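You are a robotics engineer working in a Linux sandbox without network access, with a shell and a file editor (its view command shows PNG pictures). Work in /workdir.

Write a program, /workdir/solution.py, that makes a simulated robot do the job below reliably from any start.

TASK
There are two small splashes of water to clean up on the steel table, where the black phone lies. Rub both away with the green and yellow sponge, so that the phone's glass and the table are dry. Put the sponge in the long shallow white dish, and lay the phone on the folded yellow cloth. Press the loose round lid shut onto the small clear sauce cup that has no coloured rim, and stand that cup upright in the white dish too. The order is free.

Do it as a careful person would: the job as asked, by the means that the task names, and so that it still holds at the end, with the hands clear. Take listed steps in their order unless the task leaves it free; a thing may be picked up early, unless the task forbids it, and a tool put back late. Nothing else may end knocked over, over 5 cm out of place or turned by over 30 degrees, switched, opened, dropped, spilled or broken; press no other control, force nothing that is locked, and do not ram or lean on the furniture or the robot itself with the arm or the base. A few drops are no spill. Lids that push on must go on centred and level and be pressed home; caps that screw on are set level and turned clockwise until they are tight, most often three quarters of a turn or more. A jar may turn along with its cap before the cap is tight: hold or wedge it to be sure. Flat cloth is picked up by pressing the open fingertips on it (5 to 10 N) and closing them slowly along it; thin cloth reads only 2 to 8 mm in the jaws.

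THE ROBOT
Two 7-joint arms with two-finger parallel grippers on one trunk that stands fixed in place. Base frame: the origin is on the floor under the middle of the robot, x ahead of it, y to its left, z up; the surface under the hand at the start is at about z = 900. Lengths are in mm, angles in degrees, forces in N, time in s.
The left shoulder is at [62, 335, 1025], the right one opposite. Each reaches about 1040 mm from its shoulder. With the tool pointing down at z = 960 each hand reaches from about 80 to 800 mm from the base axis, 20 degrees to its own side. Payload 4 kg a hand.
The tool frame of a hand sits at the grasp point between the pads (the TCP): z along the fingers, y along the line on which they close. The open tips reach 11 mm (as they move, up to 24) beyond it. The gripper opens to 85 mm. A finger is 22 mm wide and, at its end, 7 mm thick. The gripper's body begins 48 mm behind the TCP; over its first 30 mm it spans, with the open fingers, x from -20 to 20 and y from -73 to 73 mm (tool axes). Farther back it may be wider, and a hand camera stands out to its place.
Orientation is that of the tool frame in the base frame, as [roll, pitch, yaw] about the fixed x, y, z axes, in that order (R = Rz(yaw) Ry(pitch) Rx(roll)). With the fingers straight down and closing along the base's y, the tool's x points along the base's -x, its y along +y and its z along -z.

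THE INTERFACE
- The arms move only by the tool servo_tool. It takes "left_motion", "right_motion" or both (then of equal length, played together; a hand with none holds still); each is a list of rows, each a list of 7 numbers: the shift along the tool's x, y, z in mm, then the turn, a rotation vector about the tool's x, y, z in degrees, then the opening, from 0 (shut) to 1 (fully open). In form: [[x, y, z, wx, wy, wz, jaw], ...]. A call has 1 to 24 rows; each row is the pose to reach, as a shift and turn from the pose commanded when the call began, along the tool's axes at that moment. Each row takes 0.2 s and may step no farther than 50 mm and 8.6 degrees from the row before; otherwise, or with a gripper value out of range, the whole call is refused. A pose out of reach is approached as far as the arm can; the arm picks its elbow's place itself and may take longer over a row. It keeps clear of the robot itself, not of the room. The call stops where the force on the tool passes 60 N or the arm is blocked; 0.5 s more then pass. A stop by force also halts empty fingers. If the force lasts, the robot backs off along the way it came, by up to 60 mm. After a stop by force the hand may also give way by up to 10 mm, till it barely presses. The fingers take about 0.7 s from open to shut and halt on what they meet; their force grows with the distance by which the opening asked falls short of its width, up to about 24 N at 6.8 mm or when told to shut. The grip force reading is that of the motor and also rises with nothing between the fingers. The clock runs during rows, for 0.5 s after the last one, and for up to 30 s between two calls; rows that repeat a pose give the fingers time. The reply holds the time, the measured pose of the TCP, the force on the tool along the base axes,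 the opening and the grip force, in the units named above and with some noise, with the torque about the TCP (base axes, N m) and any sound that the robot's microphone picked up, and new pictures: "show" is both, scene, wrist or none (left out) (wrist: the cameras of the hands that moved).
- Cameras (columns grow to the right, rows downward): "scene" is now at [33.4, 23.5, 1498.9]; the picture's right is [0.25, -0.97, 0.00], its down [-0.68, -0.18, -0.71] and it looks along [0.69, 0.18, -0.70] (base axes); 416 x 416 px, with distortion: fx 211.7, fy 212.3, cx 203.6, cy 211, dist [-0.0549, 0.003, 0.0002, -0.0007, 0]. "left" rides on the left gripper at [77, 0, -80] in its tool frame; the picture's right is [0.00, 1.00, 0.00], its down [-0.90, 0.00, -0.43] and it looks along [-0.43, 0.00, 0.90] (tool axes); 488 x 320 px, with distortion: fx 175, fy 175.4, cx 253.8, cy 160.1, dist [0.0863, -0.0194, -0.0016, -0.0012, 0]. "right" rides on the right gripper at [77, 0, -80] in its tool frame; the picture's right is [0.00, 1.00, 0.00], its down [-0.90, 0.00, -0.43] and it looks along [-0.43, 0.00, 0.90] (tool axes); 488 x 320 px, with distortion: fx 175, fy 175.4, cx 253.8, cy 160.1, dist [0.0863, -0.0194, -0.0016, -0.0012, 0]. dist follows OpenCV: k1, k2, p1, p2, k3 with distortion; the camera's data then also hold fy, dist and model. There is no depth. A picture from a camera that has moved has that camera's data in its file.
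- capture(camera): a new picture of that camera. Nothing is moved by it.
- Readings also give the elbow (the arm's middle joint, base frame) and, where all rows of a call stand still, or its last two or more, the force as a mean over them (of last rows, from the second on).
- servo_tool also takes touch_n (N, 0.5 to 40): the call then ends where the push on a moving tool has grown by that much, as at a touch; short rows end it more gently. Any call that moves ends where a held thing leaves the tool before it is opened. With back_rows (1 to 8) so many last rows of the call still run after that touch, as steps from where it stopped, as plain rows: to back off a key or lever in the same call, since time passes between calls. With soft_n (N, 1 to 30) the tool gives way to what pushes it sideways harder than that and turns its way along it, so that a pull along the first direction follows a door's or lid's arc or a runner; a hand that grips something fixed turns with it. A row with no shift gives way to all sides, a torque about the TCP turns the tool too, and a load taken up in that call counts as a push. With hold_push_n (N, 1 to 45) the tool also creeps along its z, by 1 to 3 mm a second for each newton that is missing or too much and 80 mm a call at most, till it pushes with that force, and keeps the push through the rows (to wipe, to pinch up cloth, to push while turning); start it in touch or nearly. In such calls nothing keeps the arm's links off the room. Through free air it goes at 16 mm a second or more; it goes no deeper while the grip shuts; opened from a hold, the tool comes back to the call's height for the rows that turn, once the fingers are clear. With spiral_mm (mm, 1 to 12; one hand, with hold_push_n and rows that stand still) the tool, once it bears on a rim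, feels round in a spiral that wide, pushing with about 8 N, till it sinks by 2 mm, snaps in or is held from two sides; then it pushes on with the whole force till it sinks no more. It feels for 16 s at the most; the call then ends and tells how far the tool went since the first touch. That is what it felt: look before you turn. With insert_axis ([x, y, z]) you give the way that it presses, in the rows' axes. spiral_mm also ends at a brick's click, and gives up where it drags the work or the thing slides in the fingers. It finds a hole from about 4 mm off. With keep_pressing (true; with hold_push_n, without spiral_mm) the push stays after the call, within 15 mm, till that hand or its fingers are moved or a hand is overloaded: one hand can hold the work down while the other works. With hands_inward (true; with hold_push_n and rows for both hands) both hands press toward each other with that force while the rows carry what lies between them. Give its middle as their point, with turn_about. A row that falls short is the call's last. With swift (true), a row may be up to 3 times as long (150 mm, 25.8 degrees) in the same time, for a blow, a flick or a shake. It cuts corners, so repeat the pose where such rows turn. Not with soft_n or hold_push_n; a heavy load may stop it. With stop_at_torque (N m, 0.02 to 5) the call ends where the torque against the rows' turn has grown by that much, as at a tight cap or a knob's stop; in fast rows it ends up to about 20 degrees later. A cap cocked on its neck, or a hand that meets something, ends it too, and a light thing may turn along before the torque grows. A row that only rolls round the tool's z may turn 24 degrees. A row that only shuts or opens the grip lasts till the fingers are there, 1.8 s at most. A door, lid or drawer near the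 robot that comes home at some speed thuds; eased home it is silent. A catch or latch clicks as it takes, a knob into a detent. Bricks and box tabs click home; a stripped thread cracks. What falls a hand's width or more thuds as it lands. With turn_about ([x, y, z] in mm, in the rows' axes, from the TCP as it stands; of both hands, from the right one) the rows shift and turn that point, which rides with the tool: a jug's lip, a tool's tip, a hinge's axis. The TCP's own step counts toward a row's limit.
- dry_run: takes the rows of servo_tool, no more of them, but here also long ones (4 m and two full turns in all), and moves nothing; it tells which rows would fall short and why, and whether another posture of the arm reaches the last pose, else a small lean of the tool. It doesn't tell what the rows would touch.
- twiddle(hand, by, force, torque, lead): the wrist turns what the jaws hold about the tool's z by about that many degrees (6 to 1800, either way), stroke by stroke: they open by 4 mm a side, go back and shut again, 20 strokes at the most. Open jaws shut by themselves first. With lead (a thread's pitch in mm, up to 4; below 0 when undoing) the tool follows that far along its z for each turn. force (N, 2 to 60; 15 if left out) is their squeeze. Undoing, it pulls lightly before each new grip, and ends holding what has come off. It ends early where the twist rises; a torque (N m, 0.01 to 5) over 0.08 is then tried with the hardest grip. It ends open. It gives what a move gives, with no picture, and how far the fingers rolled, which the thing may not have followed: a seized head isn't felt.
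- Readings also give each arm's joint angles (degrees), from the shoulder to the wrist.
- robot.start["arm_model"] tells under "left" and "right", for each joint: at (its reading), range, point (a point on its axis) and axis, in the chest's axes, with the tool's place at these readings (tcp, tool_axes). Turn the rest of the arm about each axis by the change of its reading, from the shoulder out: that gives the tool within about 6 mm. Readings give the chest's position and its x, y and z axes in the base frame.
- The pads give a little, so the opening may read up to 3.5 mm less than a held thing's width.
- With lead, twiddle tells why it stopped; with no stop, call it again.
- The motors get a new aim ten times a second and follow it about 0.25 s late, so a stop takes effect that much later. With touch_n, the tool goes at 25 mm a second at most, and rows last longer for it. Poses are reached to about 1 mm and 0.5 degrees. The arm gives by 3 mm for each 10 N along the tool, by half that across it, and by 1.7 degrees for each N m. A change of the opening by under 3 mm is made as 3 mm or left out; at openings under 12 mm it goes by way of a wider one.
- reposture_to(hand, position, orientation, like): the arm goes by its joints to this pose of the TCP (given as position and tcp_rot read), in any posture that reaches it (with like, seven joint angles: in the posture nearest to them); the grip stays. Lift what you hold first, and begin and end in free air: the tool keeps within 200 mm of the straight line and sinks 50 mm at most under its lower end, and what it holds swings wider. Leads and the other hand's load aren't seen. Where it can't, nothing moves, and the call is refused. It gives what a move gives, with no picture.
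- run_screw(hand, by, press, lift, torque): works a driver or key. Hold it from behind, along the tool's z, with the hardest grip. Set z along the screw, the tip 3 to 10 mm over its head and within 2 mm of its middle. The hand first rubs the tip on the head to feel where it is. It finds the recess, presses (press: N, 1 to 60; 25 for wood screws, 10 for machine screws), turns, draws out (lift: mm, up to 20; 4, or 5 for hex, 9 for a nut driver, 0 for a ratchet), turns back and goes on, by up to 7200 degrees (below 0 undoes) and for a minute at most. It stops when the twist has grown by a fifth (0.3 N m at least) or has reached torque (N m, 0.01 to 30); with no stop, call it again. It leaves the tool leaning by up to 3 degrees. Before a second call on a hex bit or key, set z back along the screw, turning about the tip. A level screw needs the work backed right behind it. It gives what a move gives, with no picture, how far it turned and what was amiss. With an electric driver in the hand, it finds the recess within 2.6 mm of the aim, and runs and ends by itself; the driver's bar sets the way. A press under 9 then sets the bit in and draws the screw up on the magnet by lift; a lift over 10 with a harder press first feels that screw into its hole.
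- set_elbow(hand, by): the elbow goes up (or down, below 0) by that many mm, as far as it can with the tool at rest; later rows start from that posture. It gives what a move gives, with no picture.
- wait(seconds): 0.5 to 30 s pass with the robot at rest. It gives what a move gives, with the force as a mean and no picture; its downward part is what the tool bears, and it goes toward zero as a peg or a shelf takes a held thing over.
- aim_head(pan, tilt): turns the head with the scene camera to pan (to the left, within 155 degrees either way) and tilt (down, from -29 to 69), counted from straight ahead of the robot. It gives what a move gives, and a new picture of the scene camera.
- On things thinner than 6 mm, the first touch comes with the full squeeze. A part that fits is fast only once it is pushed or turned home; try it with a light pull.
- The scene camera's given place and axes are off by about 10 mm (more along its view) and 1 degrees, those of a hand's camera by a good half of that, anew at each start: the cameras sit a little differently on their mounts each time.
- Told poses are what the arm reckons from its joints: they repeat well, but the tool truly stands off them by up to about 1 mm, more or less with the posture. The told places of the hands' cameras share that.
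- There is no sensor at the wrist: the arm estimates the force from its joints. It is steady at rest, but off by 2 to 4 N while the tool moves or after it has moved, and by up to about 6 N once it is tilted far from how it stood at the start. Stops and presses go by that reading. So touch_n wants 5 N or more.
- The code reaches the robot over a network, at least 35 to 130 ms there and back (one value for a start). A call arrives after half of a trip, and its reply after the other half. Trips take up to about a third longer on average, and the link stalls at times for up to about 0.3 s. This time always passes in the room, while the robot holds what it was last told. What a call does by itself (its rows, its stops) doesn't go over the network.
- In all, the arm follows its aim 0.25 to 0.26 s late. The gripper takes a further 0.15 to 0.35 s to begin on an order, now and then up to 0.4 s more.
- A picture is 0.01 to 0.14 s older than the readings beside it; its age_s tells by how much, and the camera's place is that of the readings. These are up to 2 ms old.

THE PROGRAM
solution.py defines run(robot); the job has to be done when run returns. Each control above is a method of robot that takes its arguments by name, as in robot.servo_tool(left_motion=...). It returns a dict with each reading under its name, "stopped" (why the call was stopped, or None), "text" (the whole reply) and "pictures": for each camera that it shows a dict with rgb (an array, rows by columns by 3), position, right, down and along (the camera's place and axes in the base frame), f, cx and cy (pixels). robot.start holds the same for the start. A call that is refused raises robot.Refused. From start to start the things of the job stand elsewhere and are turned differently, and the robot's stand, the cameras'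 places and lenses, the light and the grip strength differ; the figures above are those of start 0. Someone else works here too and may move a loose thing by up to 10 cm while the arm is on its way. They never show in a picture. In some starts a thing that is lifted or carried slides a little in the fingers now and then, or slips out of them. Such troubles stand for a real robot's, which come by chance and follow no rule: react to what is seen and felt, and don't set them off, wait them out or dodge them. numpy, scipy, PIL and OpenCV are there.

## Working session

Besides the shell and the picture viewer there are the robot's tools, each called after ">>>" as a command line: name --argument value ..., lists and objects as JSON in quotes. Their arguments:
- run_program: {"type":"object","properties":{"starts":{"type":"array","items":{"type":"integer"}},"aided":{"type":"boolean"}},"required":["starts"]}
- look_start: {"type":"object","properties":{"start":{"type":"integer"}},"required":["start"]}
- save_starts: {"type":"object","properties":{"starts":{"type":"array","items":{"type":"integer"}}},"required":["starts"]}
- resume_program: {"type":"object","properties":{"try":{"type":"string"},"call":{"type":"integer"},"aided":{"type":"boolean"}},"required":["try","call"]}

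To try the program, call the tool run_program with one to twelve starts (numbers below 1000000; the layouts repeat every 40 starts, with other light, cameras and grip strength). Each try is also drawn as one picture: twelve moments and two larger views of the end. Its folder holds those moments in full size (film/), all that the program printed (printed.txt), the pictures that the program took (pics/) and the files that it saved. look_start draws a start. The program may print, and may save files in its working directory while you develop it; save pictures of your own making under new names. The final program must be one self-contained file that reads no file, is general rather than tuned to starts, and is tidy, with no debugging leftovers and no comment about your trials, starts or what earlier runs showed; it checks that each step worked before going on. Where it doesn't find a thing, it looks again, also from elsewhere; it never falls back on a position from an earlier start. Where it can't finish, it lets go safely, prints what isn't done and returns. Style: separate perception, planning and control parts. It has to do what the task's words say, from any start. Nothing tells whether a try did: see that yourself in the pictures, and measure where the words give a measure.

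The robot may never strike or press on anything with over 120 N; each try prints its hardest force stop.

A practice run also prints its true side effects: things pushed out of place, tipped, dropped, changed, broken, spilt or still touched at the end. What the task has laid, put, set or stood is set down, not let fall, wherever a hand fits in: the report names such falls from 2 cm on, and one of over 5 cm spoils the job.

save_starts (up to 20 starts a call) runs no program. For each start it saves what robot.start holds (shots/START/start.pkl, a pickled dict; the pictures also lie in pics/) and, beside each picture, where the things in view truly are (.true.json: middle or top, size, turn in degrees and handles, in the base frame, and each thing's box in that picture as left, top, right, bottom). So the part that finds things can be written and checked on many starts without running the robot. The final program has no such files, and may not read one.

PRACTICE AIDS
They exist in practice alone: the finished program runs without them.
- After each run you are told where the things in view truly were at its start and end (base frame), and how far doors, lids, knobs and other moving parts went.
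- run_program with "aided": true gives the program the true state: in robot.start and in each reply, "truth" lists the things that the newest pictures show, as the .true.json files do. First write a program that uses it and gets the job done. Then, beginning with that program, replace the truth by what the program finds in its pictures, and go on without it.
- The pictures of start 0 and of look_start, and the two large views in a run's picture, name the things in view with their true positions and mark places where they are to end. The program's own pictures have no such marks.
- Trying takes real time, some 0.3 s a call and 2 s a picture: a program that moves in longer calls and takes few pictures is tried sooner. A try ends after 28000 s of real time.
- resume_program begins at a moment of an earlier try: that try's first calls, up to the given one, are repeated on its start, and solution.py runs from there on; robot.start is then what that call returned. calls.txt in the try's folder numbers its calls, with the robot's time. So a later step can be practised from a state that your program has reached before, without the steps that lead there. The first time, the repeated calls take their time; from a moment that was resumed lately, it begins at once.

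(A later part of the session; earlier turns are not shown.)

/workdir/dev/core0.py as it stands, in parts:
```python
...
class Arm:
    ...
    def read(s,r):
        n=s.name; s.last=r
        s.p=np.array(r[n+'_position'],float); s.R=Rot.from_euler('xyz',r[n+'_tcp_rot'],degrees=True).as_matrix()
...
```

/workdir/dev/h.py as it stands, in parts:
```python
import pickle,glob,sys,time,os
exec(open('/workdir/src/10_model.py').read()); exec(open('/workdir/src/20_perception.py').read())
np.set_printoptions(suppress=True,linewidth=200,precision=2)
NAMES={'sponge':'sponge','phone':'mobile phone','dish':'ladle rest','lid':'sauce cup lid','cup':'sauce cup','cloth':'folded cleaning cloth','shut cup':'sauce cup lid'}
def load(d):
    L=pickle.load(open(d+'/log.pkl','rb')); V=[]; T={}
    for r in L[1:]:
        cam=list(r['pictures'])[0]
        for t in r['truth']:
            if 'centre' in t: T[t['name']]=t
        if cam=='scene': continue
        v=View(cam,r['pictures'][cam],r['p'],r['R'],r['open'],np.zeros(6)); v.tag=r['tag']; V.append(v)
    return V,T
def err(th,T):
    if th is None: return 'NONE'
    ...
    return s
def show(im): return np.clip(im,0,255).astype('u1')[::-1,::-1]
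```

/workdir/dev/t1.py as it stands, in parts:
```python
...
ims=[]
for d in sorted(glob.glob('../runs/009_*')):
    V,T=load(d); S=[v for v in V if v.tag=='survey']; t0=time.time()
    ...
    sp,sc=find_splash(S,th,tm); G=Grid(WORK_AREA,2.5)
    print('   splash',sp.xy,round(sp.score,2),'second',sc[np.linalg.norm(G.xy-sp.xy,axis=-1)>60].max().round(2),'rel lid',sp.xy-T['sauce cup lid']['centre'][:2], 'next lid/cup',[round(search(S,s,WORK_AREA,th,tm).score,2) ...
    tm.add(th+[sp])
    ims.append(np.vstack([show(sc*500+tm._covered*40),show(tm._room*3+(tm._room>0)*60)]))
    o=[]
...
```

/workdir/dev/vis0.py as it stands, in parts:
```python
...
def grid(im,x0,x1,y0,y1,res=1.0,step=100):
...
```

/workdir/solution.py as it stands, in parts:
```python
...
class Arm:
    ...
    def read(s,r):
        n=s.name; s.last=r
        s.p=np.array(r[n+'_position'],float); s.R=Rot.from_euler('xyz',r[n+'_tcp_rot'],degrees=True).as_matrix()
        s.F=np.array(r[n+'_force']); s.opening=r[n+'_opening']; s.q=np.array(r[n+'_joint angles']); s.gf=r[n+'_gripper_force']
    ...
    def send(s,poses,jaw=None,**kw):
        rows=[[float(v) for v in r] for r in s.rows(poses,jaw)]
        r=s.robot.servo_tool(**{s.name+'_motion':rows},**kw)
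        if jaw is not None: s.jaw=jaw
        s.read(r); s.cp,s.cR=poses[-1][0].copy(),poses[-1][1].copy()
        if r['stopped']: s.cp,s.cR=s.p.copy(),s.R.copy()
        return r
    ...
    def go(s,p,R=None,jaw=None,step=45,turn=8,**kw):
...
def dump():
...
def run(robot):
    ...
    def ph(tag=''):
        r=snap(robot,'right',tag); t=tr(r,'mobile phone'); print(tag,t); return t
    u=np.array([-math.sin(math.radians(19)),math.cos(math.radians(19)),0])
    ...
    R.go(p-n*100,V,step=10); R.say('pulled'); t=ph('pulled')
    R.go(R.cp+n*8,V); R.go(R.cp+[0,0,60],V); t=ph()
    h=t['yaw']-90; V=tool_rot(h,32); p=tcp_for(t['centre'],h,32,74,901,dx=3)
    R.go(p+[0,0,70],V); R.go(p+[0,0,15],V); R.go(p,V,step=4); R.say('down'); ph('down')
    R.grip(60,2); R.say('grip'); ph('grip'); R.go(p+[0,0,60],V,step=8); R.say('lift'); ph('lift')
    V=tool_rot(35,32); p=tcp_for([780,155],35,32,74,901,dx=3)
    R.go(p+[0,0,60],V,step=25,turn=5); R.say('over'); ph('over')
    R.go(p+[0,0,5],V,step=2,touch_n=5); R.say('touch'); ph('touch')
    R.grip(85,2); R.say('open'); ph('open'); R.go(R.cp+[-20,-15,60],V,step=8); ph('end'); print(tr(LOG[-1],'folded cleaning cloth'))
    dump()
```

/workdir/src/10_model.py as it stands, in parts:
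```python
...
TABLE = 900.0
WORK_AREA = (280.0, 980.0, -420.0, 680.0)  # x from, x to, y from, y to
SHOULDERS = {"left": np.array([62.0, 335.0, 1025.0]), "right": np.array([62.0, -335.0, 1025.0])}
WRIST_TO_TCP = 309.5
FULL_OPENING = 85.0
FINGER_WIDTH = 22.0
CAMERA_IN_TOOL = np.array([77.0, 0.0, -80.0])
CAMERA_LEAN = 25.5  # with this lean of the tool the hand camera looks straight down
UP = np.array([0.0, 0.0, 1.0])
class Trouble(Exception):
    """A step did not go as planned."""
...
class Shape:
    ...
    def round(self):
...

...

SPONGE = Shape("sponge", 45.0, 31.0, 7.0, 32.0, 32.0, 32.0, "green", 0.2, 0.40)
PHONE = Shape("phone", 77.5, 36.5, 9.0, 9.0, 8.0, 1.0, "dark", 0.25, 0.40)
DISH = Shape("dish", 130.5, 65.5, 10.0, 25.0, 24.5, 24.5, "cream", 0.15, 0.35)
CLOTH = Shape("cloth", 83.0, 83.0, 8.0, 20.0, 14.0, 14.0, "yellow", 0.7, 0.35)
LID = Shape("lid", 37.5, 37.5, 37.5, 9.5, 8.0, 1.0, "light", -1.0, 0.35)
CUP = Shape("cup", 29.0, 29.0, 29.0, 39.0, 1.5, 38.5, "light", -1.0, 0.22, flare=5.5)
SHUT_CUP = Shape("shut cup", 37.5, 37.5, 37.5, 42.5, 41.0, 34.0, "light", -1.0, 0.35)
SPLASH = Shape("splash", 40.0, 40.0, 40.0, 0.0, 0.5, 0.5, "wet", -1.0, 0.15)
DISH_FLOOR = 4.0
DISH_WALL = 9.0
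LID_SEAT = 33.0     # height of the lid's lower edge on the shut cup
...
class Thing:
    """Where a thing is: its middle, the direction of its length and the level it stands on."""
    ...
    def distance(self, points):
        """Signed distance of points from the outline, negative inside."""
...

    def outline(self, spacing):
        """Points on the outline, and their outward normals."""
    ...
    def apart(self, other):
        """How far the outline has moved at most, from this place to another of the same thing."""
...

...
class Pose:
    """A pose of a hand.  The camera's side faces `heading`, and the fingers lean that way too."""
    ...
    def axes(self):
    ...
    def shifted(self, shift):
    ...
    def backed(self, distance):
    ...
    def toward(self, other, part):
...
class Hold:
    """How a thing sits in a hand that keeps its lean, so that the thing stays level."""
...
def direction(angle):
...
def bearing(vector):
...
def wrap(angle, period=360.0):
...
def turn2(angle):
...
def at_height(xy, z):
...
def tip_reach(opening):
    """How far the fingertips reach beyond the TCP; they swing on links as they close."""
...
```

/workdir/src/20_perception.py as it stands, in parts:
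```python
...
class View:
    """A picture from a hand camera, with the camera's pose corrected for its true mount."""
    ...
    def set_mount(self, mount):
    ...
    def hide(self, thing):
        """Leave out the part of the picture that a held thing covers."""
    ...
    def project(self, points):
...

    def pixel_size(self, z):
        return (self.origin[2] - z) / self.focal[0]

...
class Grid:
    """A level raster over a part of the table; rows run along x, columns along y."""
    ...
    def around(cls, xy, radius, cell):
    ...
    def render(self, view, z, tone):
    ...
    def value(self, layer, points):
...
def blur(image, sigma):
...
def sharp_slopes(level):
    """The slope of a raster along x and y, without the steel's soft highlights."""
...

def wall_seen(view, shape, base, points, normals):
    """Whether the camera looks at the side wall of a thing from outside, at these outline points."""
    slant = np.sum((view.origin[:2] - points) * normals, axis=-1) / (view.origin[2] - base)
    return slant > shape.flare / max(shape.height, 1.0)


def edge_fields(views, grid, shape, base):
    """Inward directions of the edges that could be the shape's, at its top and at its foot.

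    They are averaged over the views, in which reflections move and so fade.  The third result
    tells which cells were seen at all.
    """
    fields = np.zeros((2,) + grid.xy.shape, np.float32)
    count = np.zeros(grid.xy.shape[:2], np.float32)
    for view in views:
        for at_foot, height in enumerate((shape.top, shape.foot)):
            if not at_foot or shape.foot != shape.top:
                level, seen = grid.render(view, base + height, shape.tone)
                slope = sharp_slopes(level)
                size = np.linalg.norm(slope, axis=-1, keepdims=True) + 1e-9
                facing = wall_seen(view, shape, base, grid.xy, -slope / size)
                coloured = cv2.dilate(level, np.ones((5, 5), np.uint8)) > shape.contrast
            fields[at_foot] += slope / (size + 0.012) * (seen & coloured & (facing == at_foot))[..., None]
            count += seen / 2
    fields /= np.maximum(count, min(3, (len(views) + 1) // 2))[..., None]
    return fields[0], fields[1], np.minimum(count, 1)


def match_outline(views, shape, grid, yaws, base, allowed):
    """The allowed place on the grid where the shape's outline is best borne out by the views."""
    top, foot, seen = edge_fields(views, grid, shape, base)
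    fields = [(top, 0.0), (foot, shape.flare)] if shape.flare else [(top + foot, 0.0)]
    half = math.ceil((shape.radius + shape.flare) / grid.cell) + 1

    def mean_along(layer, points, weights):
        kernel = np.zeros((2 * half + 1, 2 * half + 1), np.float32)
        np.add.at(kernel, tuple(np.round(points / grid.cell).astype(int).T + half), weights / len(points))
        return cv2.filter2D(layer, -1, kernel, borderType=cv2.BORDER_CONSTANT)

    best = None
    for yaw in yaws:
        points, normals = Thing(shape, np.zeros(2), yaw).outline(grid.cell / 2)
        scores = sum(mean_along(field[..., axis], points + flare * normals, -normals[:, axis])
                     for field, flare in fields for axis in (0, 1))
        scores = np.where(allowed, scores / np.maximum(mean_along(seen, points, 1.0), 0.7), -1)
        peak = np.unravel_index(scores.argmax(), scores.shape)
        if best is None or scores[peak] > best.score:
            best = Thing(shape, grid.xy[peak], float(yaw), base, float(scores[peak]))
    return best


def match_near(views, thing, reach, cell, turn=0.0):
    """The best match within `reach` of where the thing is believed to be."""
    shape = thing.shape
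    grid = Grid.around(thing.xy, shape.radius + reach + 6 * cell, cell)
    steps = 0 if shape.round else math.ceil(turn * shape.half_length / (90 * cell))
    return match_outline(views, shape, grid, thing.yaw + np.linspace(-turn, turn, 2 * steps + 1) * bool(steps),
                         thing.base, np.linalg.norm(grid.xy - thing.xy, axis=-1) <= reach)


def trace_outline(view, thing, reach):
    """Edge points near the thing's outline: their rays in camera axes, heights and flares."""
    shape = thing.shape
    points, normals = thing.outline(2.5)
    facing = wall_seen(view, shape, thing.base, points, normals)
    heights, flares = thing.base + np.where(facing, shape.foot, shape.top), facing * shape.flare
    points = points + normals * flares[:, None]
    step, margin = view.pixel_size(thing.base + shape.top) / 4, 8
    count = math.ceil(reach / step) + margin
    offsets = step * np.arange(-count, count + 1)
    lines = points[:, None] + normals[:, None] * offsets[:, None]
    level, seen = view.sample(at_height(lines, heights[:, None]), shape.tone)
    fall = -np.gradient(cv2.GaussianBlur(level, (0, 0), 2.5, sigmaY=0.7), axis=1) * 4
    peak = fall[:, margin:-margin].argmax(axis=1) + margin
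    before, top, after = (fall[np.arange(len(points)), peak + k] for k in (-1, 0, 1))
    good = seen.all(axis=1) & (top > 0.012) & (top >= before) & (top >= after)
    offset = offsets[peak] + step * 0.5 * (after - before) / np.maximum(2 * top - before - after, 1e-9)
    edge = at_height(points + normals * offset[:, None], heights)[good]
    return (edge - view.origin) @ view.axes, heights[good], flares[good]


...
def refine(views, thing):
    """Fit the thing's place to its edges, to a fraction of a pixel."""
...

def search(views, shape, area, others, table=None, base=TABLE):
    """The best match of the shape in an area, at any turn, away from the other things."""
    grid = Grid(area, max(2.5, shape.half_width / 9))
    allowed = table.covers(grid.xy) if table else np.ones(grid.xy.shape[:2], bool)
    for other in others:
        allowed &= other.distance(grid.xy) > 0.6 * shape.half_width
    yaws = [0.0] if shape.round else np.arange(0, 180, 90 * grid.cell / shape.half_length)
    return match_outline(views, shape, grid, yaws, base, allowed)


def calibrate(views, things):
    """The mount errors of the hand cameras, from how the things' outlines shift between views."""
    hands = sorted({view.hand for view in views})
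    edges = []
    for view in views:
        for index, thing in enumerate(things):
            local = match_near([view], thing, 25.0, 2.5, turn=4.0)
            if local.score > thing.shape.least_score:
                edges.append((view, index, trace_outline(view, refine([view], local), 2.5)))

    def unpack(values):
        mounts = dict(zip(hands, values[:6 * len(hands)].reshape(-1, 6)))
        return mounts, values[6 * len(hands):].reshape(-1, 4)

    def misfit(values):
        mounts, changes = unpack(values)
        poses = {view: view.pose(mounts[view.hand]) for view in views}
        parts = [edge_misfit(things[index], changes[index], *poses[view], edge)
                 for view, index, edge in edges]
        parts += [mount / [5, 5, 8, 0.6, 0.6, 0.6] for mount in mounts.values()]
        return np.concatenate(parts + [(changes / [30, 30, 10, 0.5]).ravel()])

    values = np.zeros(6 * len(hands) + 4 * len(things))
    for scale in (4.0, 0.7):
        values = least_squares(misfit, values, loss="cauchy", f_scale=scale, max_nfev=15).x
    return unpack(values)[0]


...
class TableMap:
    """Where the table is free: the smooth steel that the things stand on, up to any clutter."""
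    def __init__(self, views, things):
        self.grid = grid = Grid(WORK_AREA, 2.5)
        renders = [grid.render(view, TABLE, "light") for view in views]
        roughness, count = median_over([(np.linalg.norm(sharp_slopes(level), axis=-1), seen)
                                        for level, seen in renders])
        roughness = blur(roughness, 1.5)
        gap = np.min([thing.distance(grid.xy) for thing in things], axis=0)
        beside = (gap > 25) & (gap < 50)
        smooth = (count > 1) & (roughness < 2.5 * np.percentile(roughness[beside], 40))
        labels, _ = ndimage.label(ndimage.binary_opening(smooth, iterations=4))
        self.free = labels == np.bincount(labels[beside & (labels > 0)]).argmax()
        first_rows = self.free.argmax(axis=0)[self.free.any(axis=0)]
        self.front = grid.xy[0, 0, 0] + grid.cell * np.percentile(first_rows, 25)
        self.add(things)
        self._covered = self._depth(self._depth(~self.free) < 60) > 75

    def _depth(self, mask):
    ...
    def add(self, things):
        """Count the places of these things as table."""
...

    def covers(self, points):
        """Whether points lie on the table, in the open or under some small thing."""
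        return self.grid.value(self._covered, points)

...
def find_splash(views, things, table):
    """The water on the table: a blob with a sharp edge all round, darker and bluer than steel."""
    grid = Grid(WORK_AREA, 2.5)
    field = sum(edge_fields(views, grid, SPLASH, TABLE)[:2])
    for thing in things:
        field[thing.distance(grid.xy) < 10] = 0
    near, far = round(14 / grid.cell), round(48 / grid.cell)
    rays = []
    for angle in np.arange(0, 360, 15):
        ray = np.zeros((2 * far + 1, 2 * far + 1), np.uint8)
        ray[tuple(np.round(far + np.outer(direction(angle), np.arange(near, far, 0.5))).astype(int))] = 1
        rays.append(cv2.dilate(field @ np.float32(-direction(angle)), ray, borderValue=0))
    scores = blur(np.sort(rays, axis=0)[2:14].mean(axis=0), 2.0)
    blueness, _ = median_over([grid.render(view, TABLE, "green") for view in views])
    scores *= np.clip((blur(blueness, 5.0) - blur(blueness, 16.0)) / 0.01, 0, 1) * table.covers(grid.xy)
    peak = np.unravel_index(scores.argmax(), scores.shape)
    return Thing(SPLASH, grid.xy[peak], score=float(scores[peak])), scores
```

```bash
cd /workdir; python - <<'E'
p='src/20_perception.py'; s=open(p).read()
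s=s.replace("slope / (size + 0.012)","slope / (size + 0.006)")
s=s.replace('''def match_outline(views, shape, grid, yaws, base, allowed):
    """The allowed place on the grid where the shape's outline is best borne out by the views."""
    top, foot, seen = edge_fields(views, grid, shape, base)
''','''def match_outline(views, shape, grid, yaws, base, allowed, others=()):
    """The allowed place on the grid where the shape's outline is best borne out by the views."""
    top, foot, seen = edge_fields(views, grid, shape, base, others)
''')
s=s.replace('''def edge_fields(views, grid, shape, base):''','''def edge_fields(views, grid, shape, base, others):''')
s=s.replace('''    They are averaged over the views, in which reflections move and so fade.  The third result
    tells which cells were seen at all.
''','''    They are averaged over the views, in which reflections move and so fade; the edges of other
    things are left out.  The third result tells which cells were seen at all.
''')
s=s.replace('''    fields /= np.maximum(count, min(3''','''    for other in others:
        fields[:, other.distance(grid.xy) < 8] = 0
    fields /= np.maximum(count, min(3''')
s=s.replace("    return match_outline(views, shape, grid, yaws, base, allowed)\n","    return match_outline(views, shape, grid, yaws, base, allowed, others)\n")
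s=s.replace('''    field = sum(edge_fields(views, grid, SPLASH, TABLE)[:2])
    for thing in things:
        field[thing.distance(grid.xy) < 10] = 0
''','''    field = sum(edge_fields(views, grid, SPLASH, TABLE, things)[:2])
''')
s=s.replace('''        self._covered = self._depth(self._depth(~self.free) < 60) > 75
''','''        ring = np.float32(abs(np.linalg.norm(Grid.around((0, 0), 71, grid.cell).xy, axis=-1) - 60) < 10)
        self._covered = cv2.filter2D(np.float32(self.free), -1, ring / ring.sum(),
                                     borderType=cv2.BORDER_CONSTANT) > 0.58
''')
open(p,'w').write(s)
E
cd dev; python t1.py 2>&1 | grep -v "^   {"
```

```text
../runs/009_start0 | coarse | cloth 0.90 [-11.2  -3.2] | sponge 0.80 [-2.3  0.2] | phone 0.86 [-6.2  3.2] -0.7 | dish 0.67 [-6.  -3.2] -1.6 | second dish | 0.38
   fine | cloth 0.52 [-4.6 -3.3] | sponge 0.89 [-0.4  0.5] | phone 0.82 [-0.6  0.8] -0.3 | dish 0.81 [-0.5  0.4] -0.3 | lid 0.78 [0.6 0.1] | cup 0.36 [-0.2  0.6]
   splash [ 562.5 -155. ] 0.67 second 0.43 rel lid [-267.5 -135. ] next lid/cup [0.37, 0.25] front 447.5
   close | sponge 0.92 [-1.  -0.3] | phone 0.97 [-0.2 -0.1] -0.4 | dish 0.90 [-0.2  0.8] -0.4 | lid 0.92 [-0.7 -0.1] | cup 0.77 [-0.4  0.1] | cup 0.78 [ 0.4 -0.2]
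   t 9.3 10.0 24.6
../runs/009_start1 | coarse | cloth 0.85 [-3.4 -3.2] | sponge 0.60 [ 1.9 -1.7] | phone 0.60 [1.8 5.2] 2.3 | dish 0.59 [-0.2 -5.6] -2.3 | second dish | 0.3
   fine | cloth 0.47 [-1.  -3.5] | sponge 0.90 [1.3 0.4] | phone 0.82 [ 0.6 -1.3] -0.0 | dish 0.68 [0.5 0. ] -0.3 | lid 0.73 [ 1.5 -1. ] | cup 0.35 [ 1.1 -0.3]
   splash [ 460. -155.] 0.61 second 0.32 rel lid [-270. -135.] next lid/cup [0.27, 0.23] front 350.0
   close | sponge 0.92 [ 0.9 -0.1] | phone 0.96 [ 0.6 -0.6] -0.3 | dish 0.85 [-0.3  1.5] -0.1 | lid 0.91 [ 0.8 -0.1] | cup 0.79 [1.2 0.1] | cup 0.80 [0.8 0.1]
   t 9.8 8.9 21.0
../runs/009_start13 | coarse | cloth 0.94 [ 1.9 -3.2] | sponge 0.64 [2.2 0.7] | phone 0.76 [0.4 1.1] -2.5 | dish 0.63 [-0.6  5.4] -1.7 | second dish | 0.31
   fine | cloth 0.50 [-3.7 -1.9] | sponge 0.89 [-0.2  0.4] | phone 0.78 [0.1 0.9] -0.2 | dish 0.82 [-0.9  0.1] 0.2 | lid 0.76 [0.4 0.1] | cup 0.27 [-18.  468.2]
   splash [ 512.5 -150. ] 0.58 second 0.44 rel lid [-267.5 -130. ] next lid/cup [0.38, 0.26] front 397.5
   close | sponge 0.92 [-0.4 -1.1] | phone 0.96 [-0.4  0.8] -0.0 | dish 0.95 [-1.1 -0.3] 0.3 | lid 0.92 [-0.8  0.6] | cup 0.00 [-37.  463.2] | cup 0.00 [-37.  463.2]
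   t 10.0 9.8 23.7
../runs/009_start3 | coarse | cloth 0.89 [-7.3  0.7] | sponge 0.64 [2.1 5.3] | phone 0.46 [4.5 2.4] 2.3 | dish 0.45 [-0.8  5.2] 0.3 | second dish | 0.28
   fine | cloth 0.49 [-3.1 -3.2] | sponge 0.87 [ 0.6 -0.1] | phone 0.73 [-0.1 -0.7] -0.0 | dish 0.65 [-0.8 -0.6] -0.1 | lid 0.89 [ 0.  -0.8] | cup 0.28 [-17.1 620.1]
   splash [ 510. -200.] 0.56 second 0.45 rel lid [-270. -130.] next lid/cup [0.33, 0.26] front 395.0
   close | sponge 0.91 [-0.8 -0.9] | phone 0.96 [-0.7 -1.3] -0.1 | dish 0.95 [-1.2 -1. ] 0.1 | lid 0.93 [-1.1 -0.6] | cup 0.00 [-36.1 615.1] | cup 0.00 [-36.1 615.1]
   t 9.3 9.0 21.7
../runs/009_start4 | coarse | cloth 0.85 [7.2 0.7] | sponge 0.72 [-0.4  6.6] | phone 0.70 [3.2 2.4] -2.5 | dish 0.50 [ 2.7 10.4] 0.4 | second dish | 0.29
   fine | cloth 0.48 [-2.6 -2.6] | sponge 0.90 [0.6 0.2] | phone 0.80 [ 0.6 -0.6] -0.3 | dish 0.73 [0.1 0.3] 0.4 | lid 0.83 [ 2.4 -0.7] | cup 0.37 [ 0.6 -0.3]
   splash [ 565. -205.] 0.59 second 0.41 rel lid [-265. -135.] next lid/cup [0.35, 0.35] front 447.5
   close | sponge 0.91 [ 0.7 -0.1] | phone 0.96 [ 0.2 -0.2] -0.2 | dish 0.95 [-0.6 -0.5] 0.4 | lid 0.90 [ 0.1 -0.3] | cup 0.78 [ 0.2 -0. ] | cup 0.77 [0.1 0.1]
   t 8.7 7.6 17.4
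../runs/009_start8 | coarse | cloth 0.75 [-7.3  0.7] | sponge 0.68 [-2.1  3. ] | phone 0.61 [-7.7  6.5] 2.3 | dish 0.54 [-5.2 -3.7] 2.5 | second dish | 0.3
   fine | cloth 0.46 [-2.2  1.4] | sponge 0.89 [ 1.  -1.1] | phone 0.80 [ 0.5 -1.8] 0.1 | dish 0.77 [ 0.9 -0.3] -0.0 | lid 0.86 [ 1.  -1.5] | cup 0.26 [  4.7 497.9]
   splash [ 510. -200.] 0.61 second 0.44 rel lid [-270. -130.] next lid/cup [0.34, 0.25] front 397.5
   close | sponge 0.92 [ 1.7 -0.9] | phone 0.95 [ 0.8 -1.8] -0.2 | dish 0.94 [ 0.9 -0.8] -0.1 | lid 0.92 [ 1.1 -1.8] | cup 0.00 [-14.3 492.9] | cup 0.00 [-14.3 492.9]
   t 8.5 8.2 22.6
```

View /workdir/dev/v.png

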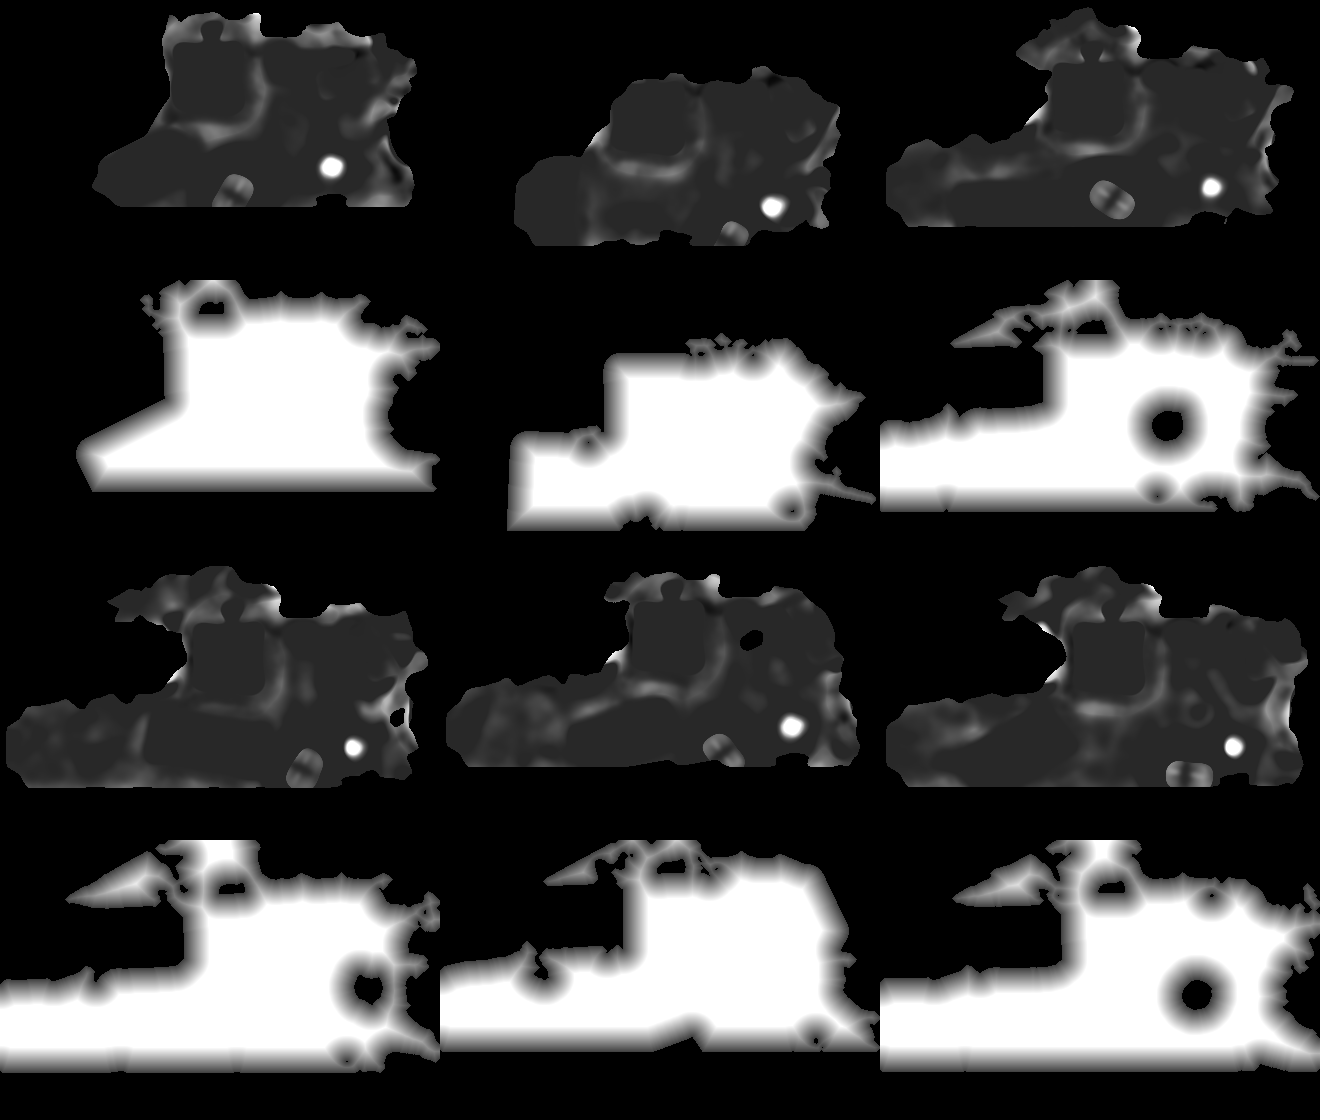

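```bash
cd /workdir/dev; cat > t4.py <<'E'
from h import *
for d in sorted(glob.glob('../runs/009_*')):
    V,T=load(d); M=pickle.load(open(d+'/m.pkl','rb'))
    for v in V: v.set_mount(M[v.hand])
    c=np.array(T['sauce cup']['centre'][:2])
    for name,sh in (('two',CUP),('one',replace(CUP,foot=1.5,flare=0))):
        o=[]
        for v in V:
            if v.tag=='survey':
                o.append((round(float(np.linalg.norm(v.origin[:2]-c)/330),2),round(match_near([v],Thing(sh,c),2.6,2.5).score,2)))
        print(d[-7:],name,sorted(o)[:8],round(match_near([v for v in V if v.tag=='survey'],Thing(sh,c),2.6,2.5).score,2))
E
python t4.py
```

```text
_start0 two [(0.09, 0.54), (0.37, 0.8), (0.48, 0.37), (0.49, 0.57), (0.5, 0.44), (0.77, 0.5), (0.8, -0.26), (1.04, 0.0)] 0.37
_start0 one [(0.09, 0.8), (0.37, 0.78), (0.48, 0.42), (0.49, 0.48), (0.5, 0.2), (0.77, 0.43), (0.8, -0.09), (1.04, 0.0)] 0.35
_start1 two [(0.21, 0.45), (0.31, 0.75), (0.35, 0.3), (0.37, 0.72), (0.66, -0.25), (0.77, 0.65), (0.78, 0.0), (0.84, 0.0)] 0.37
_start1 one [(0.21, 0.84), (0.31, 0.84), (0.35, 0.7), (0.37, 0.78), (0.66, -0.25), (0.77, 0.61), (0.78, 0.0), (0.84, 0.0)] 0.49
start13 two [(0.24, 0.33), (0.24, 0.68), (0.37, 0.6), (0.44, -0.09), (0.54, 0.03), (0.62, 0.41), (0.65, -0.02), (0.91, -0.09)] 0.25
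start13 one [(0.24, 0.85), (0.24, 0.87), (0.37, 0.75), (0.44, -0.18), (0.54, 0.14), (0.62, 0.25), (0.65, 0.0), (0.91, -0.14)] 0.36
_start3 two [(0.18, 0.57), (0.54, 0.42), (0.68, -0.11), (0.79, -0.07), (0.92, -0.49), (0.93, 0.04), (1.13, 0.48), (1.4, -0.0)] 0.2
_start3 one [(0.18, 0.85), (0.54, 0.28), (0.68, -0.24), (0.79, -0.28), (0.92, -0.49), (0.93, 0.05), (1.13, 0.1), (1.4, 0.0)] 0.2
_start4 two [(0.26, 0.76), (0.34, 0.65), (0.62, 0.14), (0.72, -0.17), (0.78, 0.44), (0.85, -0.01), (0.98, 0.53), (1.31, 0.0)] 0.37
_start4 one [(0.26, 0.84), (0.34, 0.8), (0.62, 0.1), (0.72, 0.03), (0.78, 0.37), (0.85, -0.23), (0.98, 0.19), (1.31, 0.0)] 0.34
_start8 two [(0.3, 0.54), (0.4, 0.52), (0.41, 0.23), (0.47, 0.37), (0.53, 0.21), (0.6, 0.52), (0.76, -0.07), (1.02, -0.18)] 0.23
_start8 one [(0.3, 0.82), (0.4, 0.51), (0.41, 0.58), (0.47, 0.5), (0.53, 0.28), (0.6, 0.35), (0.76, -0.0), (1.02, -0.32)] 0.3
```

```bash
cd /workdir; python - <<'E'
p='src/20_perception.py'; s=open(p).read()
i=s.index('def wall_seen'); j=s.index('def match_near')
s=s[:i]+'''def edge_field(views, grid, shape, base, others):
    """Inward directions of the edges that could be the shape's, and which cells were seen at all.

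    The views are averaged, the steep ones counting most; reflections move between them and so
    fade.  The edges of the other things are left out.
    """
    field = np.zeros(grid.xy.shape, np.float32)
    weights, count = np.zeros((2,) + grid.xy.shape[:2], np.float32)
    for view in views:
        level, seen = grid.render(view, base + shape.top, shape.tone)
        slope = sharp_slopes(level)
        slope /= np.linalg.norm(slope, axis=-1, keepdims=True) + 0.008
        coloured = cv2.dilate(level, np.ones((5, 5), np.uint8)) > shape.contrast
        slant = np.linalg.norm(grid.xy - view.origin[:2], axis=-1) / (view.origin[2] - base)
        weight = seen / (0.15 + slant ** 2) ** 2
        field += slope * (weight * coloured)[..., None]
        weights += weight
        count += seen
    for other in others:
        field[other.distance(grid.xy) < 8] = 0
    trust = np.minimum(count / min(3, (len(views) + 1) // 2), 1)
    return field * (trust / (weights + 1e-6))[..., None], np.minimum(count, 1)


def match_outline(views, shape, grid, yaws, base, allowed, others=()):
    """The allowed place on the grid where the shape's outline is best borne out by the views."""
    field, seen = edge_field(views, grid, shape, base, others)
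    half = math.ceil(shape.radius / grid.cell) + 1

    def mean_along(layer, points, weights):
        kernel = np.zeros((2 * half + 1, 2 * half + 1), np.float32)
        np.add.at(kernel, tuple(np.round(points / grid.cell).astype(int).T + half), weights / len(points))
        return cv2.filter2D(layer, -1, kernel, borderType=cv2.BORDER_CONSTANT)

    best = None
    for yaw in yaws:
        points, normals = Thing(shape, np.zeros(2), yaw).outline(grid.cell / 2)
        scores = sum(mean_along(field[..., axis], points, -normals[:, axis]) for axis in (0, 1))
        scores = np.where(allowed, scores / np.maximum(mean_along(seen, points, 1.0), 0.7), -1)
        peak = np.unravel_index(scores.argmax(), scores.shape)
        if best is None or scores[peak] > best.score:
            best = Thing(shape, grid.xy[peak], float(yaw), base, float(scores[peak]))
    return best


'''+s[j:]
s=s.replace('''    facing = wall_seen(view, shape, thing.base, points, normals)
''','''    slant = np.sum((view.origin[:2] - points) * normals, axis=1) / (view.origin[2] - thing.base)
    facing = slant > shape.flare / shape.height
''')
s=s.replace('''    field = sum(edge_fields(views, grid, SPLASH, TABLE, things)[:2])
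''','''    field, _ = edge_field(views, grid, SPLASH, TABLE, things)
''')
s=s.replace("borderType=cv2.BORDER_CONSTANT) > 0.58","borderType=cv2.BORDER_CONSTANT) > 0.6")
s=s.replace('''    peak = np.unravel_index(scores.argmax(), scores.shape)
    return Thing(SPLASH''','''    scores *= np.clip((table.openness(grid.xy) - 0.55) / 0.25, 0, 1)
    peak = np.unravel_index(scores.argmax(), scores.shape)
    return Thing(SPLASH''')
s=s.replace("/ 0.01, 0, 1) * table.covers(grid.xy)","/ 0.01, 0, 1)")
s=s.replace('''        self._covered = cv2.filter2D(np.float32(self.free), -1, ring / ring.sum(),
                                     borderType=cv2.BORDER_CONSTANT) > 0.6''','''        self._openness = cv2.filter2D(np.float32(self.free), -1, ring / ring.sum(),
                                      borderType=cv2.BORDER_CONSTANT)''')
s=s.replace('''    def covers(self, points):
        """Whether points lie on the table, in the open or under some small thing."""
        return self.grid.value(self._covered, points)''','''    def openness(self, points):
        """The share of table in the surroundings of a small thing that would stand at these points."""
        return self.grid.value(self._openness, points)''')
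s=s.replace("table.covers(grid.xy) if table","table.openness(grid.xy) > 0.55 if table")
open(p,'w').write(s)
E
cd dev; sed -i 's/tm._covered\*40/(tm._openness>.55)*40/' t1.py; python t1.py 2>&1 | grep -v "^   {"
```

```text
../runs/009_start0 | coarse | cloth 0.90 [-2.  -3.2] | sponge 0.86 [-5.8  0.2] | phone 0.88 [-6.2  7.3] -0.7 | dish 0.73 [ 1.3 -3.2] -1.6 | second dish | 0.4
   fine | cloth 0.46 [-4.5 -3.1] | sponge 0.89 [-0.6  0.4] | phone 0.88 [-0.5  0.9] -0.3 | dish 0.86 [-0.5  0.6] -0.4 | lid 0.83 [0.6 0.2] | cup 0.56 [-0.1  0.7]
   splash [ 562.5 -155. ] 0.62 second 0.31 rel lid [-267.5 -135. ] next lid/cup [0.35, 0.32] front 447.5
   close | sponge 0.90 [-0.9 -0.1] | phone 0.95 [-0.  0.] -0.4 | dish 0.88 [0.3 1.1] -0.4 | lid 0.90 [-0.5  0.1] | cup 0.79 [-0.3  0.2] | cup 0.80 [ 1.1 -0.1]
   t 9.8 10.0 21.6
../runs/009_start1 | coarse | cloth 0.86 [ 5.8 -3.2] | sponge 0.70 [5.3 8.7] | phone 0.79 [5.8 5.2] 2.3 | dish 0.62 [-0.2 -5.6] 2.0 | second dish | 0.3
   fine | cloth 0.49 [-1.  -3.6] | sponge 0.88 [1.2 0.4] | phone 0.88 [ 0.5 -1.3] 0.0 | dish 0.68 [ 0.4 -0.1] -0.3 | lid 0.86 [ 1.3 -1. ] | cup 0.61 [ 1.  -0.4]
   splash [ 460. -155.] 0.63 second 0.22 rel lid [-270. -135.] next lid/cup [0.34, 0.34] front 350.0
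   close | sponge 0.89 [ 0.8 -0.3] | phone 0.94 [ 0.4 -0.8] -0.3 | dish 0.84 [-0.3  1.4] -0.1 | lid 0.88 [ 0.6 -0.3] | cup 0.81 [ 1.2 -0.1] | cup 0.79 [0.8 0. ]
   t 8.3 8.1 20.6
../runs/009_start13 | coarse | cloth 0.93 [ 1.9 -3.2] | sponge 0.71 [-1.2  0.7] | phone 0.87 [ 0.4 -2.9] 2.3 | dish 0.70 [-0.6 -1.8] -1.7 | second dish | 0.32
   fine | cloth 0.49 [-3.7 -1.7] | sponge 0.89 [-0.2  0.4] | phone 0.90 [0.1 1. ] -0.1 | dish 0.82 [-1.   0.1] 0.3 | lid 0.84 [0.3 0.3] | cup 0.56 [-0.2  0.5]
   splash [ 512.5 -150. ] 0.63 second 0.28 rel lid [-267.5 -130. ] next lid/cup [0.37, 0.36] front 397.5
   close | sponge 0.90 [-0.5 -1.3] | phone 0.95 [-0.5  0.7] -0.0 | dish 0.94 [-1.3 -0.2] 0.3 | lid 0.89 [-0.9  0.5] | cup 0.78 [-0.6  0.4] | cup 0.83 [-0.7 -0.9]
   t 9.3 8.9 21.2
../runs/009_start3 | coarse | cloth 0.90 [-7.3  0.7] | sponge 0.77 [5.6 1.9] | phone 0.77 [4.5 2.4] 2.3 | dish 0.50 [-8.1  5.2] 0.3 | second dish | 0.27
   fine | cloth 0.49 [-3.5  4. ] | sponge 0.88 [0.5 0. ] | phone 0.89 [-0.2 -0.5] -0.0 | dish 0.71 [-0.9 -0.6] -0.1 | lid 0.87 [-0.  -0.6] | cup 0.61 [-0.2 -0.8]
   splash [ 510. -200.] 0.63 second 0.28 rel lid [-270. -130.] next lid/cup [0.38, 0.39] front 395.0
   close | sponge 0.89 [-0.8 -0.9] | phone 0.95 [-0.7 -1.2] -0.0 | dish 0.93 [-1.3 -1. ] 0.1 | lid 0.90 [-1.1 -0.6] | cup 0.77 [-0.6 -1. ] | cup 0.78 [-0.4 -0.4]
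   t 9.0 8.4 17.7
../runs/009_start4 | coarse | cloth 0.90 [7.2 0.7] | sponge 0.70 [-0.4  6.6] | phone 0.69 [7.2 2.4] -2.5 | dish 0.57 [ 2.7 10.4] 0.4 | second dish | 0.33
   fine | cloth 0.48 [-2.6  2.5] | sponge 0.90 [ 0.5 -0. ] | phone 0.84 [ 0.4 -0.8] -0.3 | dish 0.76 [0.2 0.1] 0.4 | lid 0.79 [ 2.3 -1. ] | cup 0.62 [ 0.5 -0.6]
   splash [ 562.5 -205. ] 0.63 second 0.21 rel lid [-267.5 -135. ] next lid/cup [0.37, 0.33] front 447.5
   close | sponge 0.89 [ 0.7 -0.5] | phone 0.94 [-0.  -0.4] -0.2 | dish 0.94 [-0.5 -0.7] 0.4 | lid 0.88 [-0.1 -0.6] | cup 0.78 [ 0.  -0.4] | cup 0.79 [ 0.2 -0.1]
   t 9.8 8.5 19.4
../runs/009_start8 | coarse | cloth 0.85 [-7.3  0.7] | sponge 0.77 [-2.1  3. ] | phone 0.87 [-11.7   6.5] 2.3 | dish 0.62 [-5.2 -3.7] 2.5 | second dish | 0.25
   fine | cloth 0.48 [-2.2  1.3] | sponge 0.89 [ 1.  -0.8] | phone 0.90 [ 0.5 -1.4] 0.2 | dish 0.80 [ 0.6 -0.3] 0.0 | lid 0.87 [ 1.  -1.1] | cup 0.39 [ 0.3 -1.2]
   splash [ 512.5 -200. ] 0.65 second 0.24 rel lid [-267.5 -130. ] next lid/cup [0.38, 0.37] front 397.5
   close | sponge 0.90 [ 1.3 -0.8] | phone 0.94 [ 0.5 -1.6] -0.2 | dish 0.93 [ 0.6 -0.8] -0.1 | lid 0.89 [ 0.8 -1.6] | cup 0.80 [ 1.1 -1.5] | cup 0.79 [-0.  -1.2]
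   t 7.1 7.1 16.0
```

```bash
cd /workdir; python - <<'E'
p='src/20_perception.py'; s=open(p).read()
s=s.replace('''    def pixel_size(self, z):''','''    def share_seen(self, thing, pose):
        """How much of the thing's outline would be in clear view with the hand at another pose."""
        points = at_height(thing.outline(8.0)[0], thing.base + thing.shape.top)
        u, v = self.project(self.tcp + ((points - pose.xyz) @ pose.axes @ self.tool.T)[None])
        return cv2.remap(self.clear, u, v, cv2.INTER_NEAREST).mean()

    def pixel_size(self, z):''')
s=s.replace('''def match_outline(views, shape, grid, yaws, base, allowed, others=()):
    """The allowed place on the grid where the shape's outline is best borne out by the views."""''','''def match_outline(views, shape, grid, yaws, base, doubt, others=()):
    """The place on the grid where the views bear out the shape's outline best, less a doubt."""''')
s=s.replace("scores = np.where(allowed, scores / np.maximum(mean_along(seen, points, 1.0), 0.7), -1)","scores = scores / np.maximum(mean_along(seen, points, 1.0), 0.6) - doubt")
s=s.replace('''    return match_outline(views, shape, grid, thing.yaw + np.linspace(-turn, turn, 2 * steps + 1) * bool(steps),
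                         thing.base, np.linalg.norm(grid.xy - thing.xy, axis=-1) <= reach)''','''    yaws = thing.yaw + turn * np.arange(-steps, steps + 1) / max(steps, 1)
    too_far = np.linalg.norm(grid.xy - thing.xy, axis=-1) > reach
    return match_outline(views, shape, grid, yaws, thing.base, 2.0 * too_far)''')
i=s.index('def search('); j=s.index('def calibrate')
s=s[:i]+s[j:]
s=s.replace('''    return Thing(SPLASH, grid.xy[peak], score=float(scores[peak])), scores
''','''    return Thing(SPLASH, grid.xy[peak], score=float(scores[peak]))
''')
s+='''def wet_spot(views, surface):
    """The strongest trace of water on the phone's glass or around the table's splash."""
    shape = surface.shape
    grid = Grid.around(surface.xy, shape.radius + 50, 1.5)
    water = replace(SPLASH, top=shape.height, tone="light" if shape is PHONE else "wet")
    field, _ = edge_field(views, grid, water, surface.base, ())
    trace = blur(np.linalg.norm(field, axis=-1), 1.5)
    trace[surface.distance(grid.xy) > (-9 if shape is PHONE else 25)] = 0
    peak = np.unravel_index(trace.argmax(), trace.shape)
    return Thing(SPLASH, grid.xy[peak], base=surface.base + shape.height, score=float(trace[peak]))


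class Scene:
    """What is known of the table and the things on it, kept up to date from the pictures."""

    def __init__(self):
        self.things = {}
        self.mounts = {hand: np.zeros(6) for hand in SHOULDERS}
        self.table = None

    def __getitem__(self, shape):
        if shape not in self.things:
            raise Trouble(f"the {shape.name} was not found")
        return self.things[shape]

    def solids(self, *but):
        return [thing for shape, thing in self.things.items() if shape.height and shape not in but]

    def support(self, shape, xy):
        """The dish or the cloth, if a thing of this shape would stand on one of them there."""
        for holder in (DISH, CLOTH):
            if shape not in (DISH, CLOTH) and holder in self.things and self[holder].distance(xy) < -20:
                return holder
        return None

    def level(self, shape, xy):
        return TABLE + {DISH: DISH_FLOOR, CLOTH: CLOTH.height, None: 0.0}[self.support(shape, xy)]

    def match(self, views, shape, near=None, refuted=()):
        """The best match of a shape at any turn, around a place or anywhere on the table."""
        cell = max(2.0 if near is not None else 2.5, shape.half_width / 12)
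        grid = Grid(WORK_AREA, cell) if near is None else Grid.around(near, shape.radius + 135, cell)
        doubt = np.zeros(grid.xy.shape[:2])
        if near is not None:
            doubt += np.minimum(np.linalg.norm(grid.xy - near, axis=-1), 130) / 1300
        if self.table is not None and shape.round:
            doubt += self.table.openness(grid.xy) < 0.5
        others = [thing for thing in self.solids(shape) if thing.shape not in (DISH, CLOTH)]
        for other in others + list(refuted):
            doubt += other.distance(grid.xy) < 0.5 * shape.half_width
        yaws = [0.0] if shape.round else np.arange(0, 180, 90 * cell / shape.half_length)
        on_cloth = np.zeros(doubt.shape, bool)
        if CLOTH in self.things and shape not in (DISH, CLOTH):
            on_cloth = self[CLOTH].distance(grid.xy) < -20
        matches = [match_outline(views, shape, grid, yaws, base, doubt + ~part, others)
                   for base, part in ((TABLE, ~on_cloth), (TABLE + CLOTH.height, on_cloth)) if part.any()]
        best = max(matches, key=lambda thing: thing.score)
        return refine(views, replace(best, base=self.level(shape, best.xy)))

    def update(self, views, shape):
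        """Find a thing again in close views, around its last place; whether it was found."""
        thing = self.match(views, shape, self[shape].xy)
        if thing.score > shape.least_score:
            self.things[shape] = thing
        return thing.score > shape.least_score

    def survey(self, views, shapes):
        """Find the likeliest places of things in views of the whole table."""
        for shape in shapes:
            self.things.pop(shape, None)
        for shape in shapes:
            self.things[shape] = self.match(views, shape)

    def first_survey(self, views):
        """Find everything, and with the things as marks, the cameras' true mounts."""
        self.table, self.things = None, {}
        for shapes in ((CLOTH, SPONGE, PHONE, DISH), (LID, CUP)):
            self.survey(views, shapes)
            self.mounts.update(calibrate(views, self.solids(CLOTH, CUP)))
            for view in views:
                view.set_mount(self.mounts[view.hand])
            for shape, thing in self.things.items():
                self.things[shape] = refine(views, match_near(views, thing, 20.0, 2.5, turn=4.0))
            self.table = self.table or TableMap(views, self.solids())
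        self.things[SPLASH] = find_splash(views, self.solids(), self.table)
        self.table.add(self.things.values())


def see_hold(view, hold, pose):
    """How a thing really sits in the hand, or None if it is not there."""
    thing = match_near([view], hold.thing(pose), 25.0, 1.5, turn=12.0)
    if thing.score < thing.shape.least_score:
        return None
    thing = refine([view], thing)
    view.hide(thing)
    return replace(hold, offset=(thing.xy - pose.xyz[:2]) @ turn2(pose.heading),
                   turn=0.0 if hold.shape.round else thing.yaw - pose.heading)


'''
open(p,'w').write(s)
E
cat > src/30_planning.py <<'E'
# ======================================================================================
# Planning
# ======================================================================================

REACH = (300.0, 715.0)  # of the wrist from the shoulder
MOST_TWIST = 150.0      # of the heading from the arm's own direction
LEANS = (12.0, 20.0, 26.0, 31.0, 36.0, 41.0)
LIFT = 35.0             # things are carried at least this high
STROKE = 40.0           # the sponge goes this far from the middle of a splash
NEVER = 1000.0


@dataclass(frozen=True)
class Grip:
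    width: float    # the opening with the thing between the pads
    squeeze: float  # the opening asked for
    tips: float     # height of the fingertips over the thing's base
    level: float    # height at which the pads bear on it


GRIPS = {SPONGE: Grip(47.0, 44.0, 11.0, 22.0), PHONE: Grip(74.0, 60.0, 1.0, 4.5),
         LID: Grip(78.0, 70.0, 1.0, 4.5), SHUT_CUP: Grip(78.0, 73.0, 20.0, 38.0)}


def fingertip(opening, lean):
    """The lowest edge of the fingers from the TCP: how far along the heading and how far down."""
    tip, (cos, sin) = tip_reach(opening), direction(lean)
    return tip * sin - FINGER_WIDTH / 2 * cos, tip * cos + FINGER_WIDTH / 2 * sin


def central_hold(shape, hand, lean):
    """The hold with the thing's middle in the middle of what the leaning pads touch of it."""
    grip, (cos, sin) = GRIPS[shape], direction(lean)
    ahead, down = fingertip(grip.width, lean)
    over = grip.level - grip.tips
    rear = -over * sin / cos
    front = min(over * cos / sin, rear + FINGER_WIDTH / cos)
    return Hold(shape, hand, lean, np.array([ahead + (rear + front) / 2, 0.0]), grip.tips + down)


def arm_direction(hand, xy):
    return bearing(xy[:2] - SHOULDERS[hand][:2])


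def untwisted(hand, pose):
    """The same pose, with its heading counted the way that the wrist can turn."""
    along = arm_direction(hand, pose.xyz)
    return replace(pose, heading=along + wrap(pose.heading - along))


def wrist(hand, pose):
    return pose.backed(WRIST_TO_TCP).xyz - SHOULDERS[hand]


def within_reach(hand, pose):
    """The pose, drawn toward the shoulder on its level as far as the arm needs."""
    arm = wrist(hand, pose)
    out, most = np.linalg.norm(arm[:2]), math.sqrt(REACH[1] ** 2 - arm[2] ** 2)
    return pose.shifted(at_height(arm[:2] * min(0.0, most / out - 1), 0.0))


def hand_points(pose):
    """Points on the lower parts of the open hand."""
    tip, half = tip_reach(FULL_OPENING), FULL_OPENING / 2
    finger = [(x, side * y, z) for side in (-1, 1) for x in (-11, 0, 11)
              for y, z in ((half, tip), (half + 7, tip), (half + 10, tip - 18), (half + 20, tip - 38))]
    body = [(x, y, z) for x, z in ((-20, -48), (20, -48), (-40, -90)) for y in range(-72, 73, 24)]
    return pose.xyz + np.array(finger + body) @ pose.axes.T


def gap(obstacle, points):
    """The least distance of points from a thing, negative inside it."""
    side = obstacle.distance(points) - obstacle.shape.flare
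    if obstacle.shape is DISH:
        side = abs(side + DISH_WALL / 2) - DISH_WALL / 2
    over = points[:, 2] - obstacle.base - obstacle.shape.height
    return np.where((side > 0) & (over > 0), np.hypot(side, over), np.maximum(side, over)).min()


def reach_cost(hand, pose, spare=0.0):
    stretch = np.linalg.norm(wrist(hand, pose))
    twist = abs(wrap(pose.heading - arm_direction(hand, pose.xyz)))
    if not REACH[0] < stretch < REACH[1] - spare or twist > MOST_TWIST:
        return NEVER
    return max(0.0, stretch + spare - 670) / 30 + (twist / 80) ** 2


def hand_cost(scene, hold, thing, spare=0.0):
    """How awkward it is to have the hand on a thing at this place; NEVER if it can't be."""
    pose = hold.pose(thing)
    cost = reach_cost(hold.hand, pose.shifted(LIFT * UP), spare)
    if cost >= NEVER:
        return NEVER
    points = hand_points(pose)
    obstacles = [other for other in scene.solids(thing.shape)
                 if other.base + other.shape.height > thing.base + 8]
    room = min([gap(other, points) for other in obstacles] + [20.0])
    clutter = scene.table.clutter(points).min()
    return cost + max(0.0, 12 - room) / 3 + max(0.0, 20 - clutter) / 10 if room > 1 else NEVER


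@dataclass(frozen=True)
class Goal:
    """Places of which a held thing should reach one, each with its drawback."""
    places: list
    spare: float = 0.0  # reach to keep in hand there

    def best(self, scene, hold):
        """The cost of the best place for this hold, and the place; None for it if none will do."""
        best = NEVER, None
        for drawback, place in sorted(self.places, key=lambda entry: entry[0]):
            if drawback >= best[0]:
                break
            cost = drawback + hand_cost(scene, hold, place, self.spare)
            if cost < best[0]:
                best = cost, place
        return best


def turned(thing, step=15):
    return [replace(thing, yaw=thing.yaw + turn) for turn in range(0, 360, step)]


def body_room(scene, thing):
    """The gap between a thing at this place and the others around it."""
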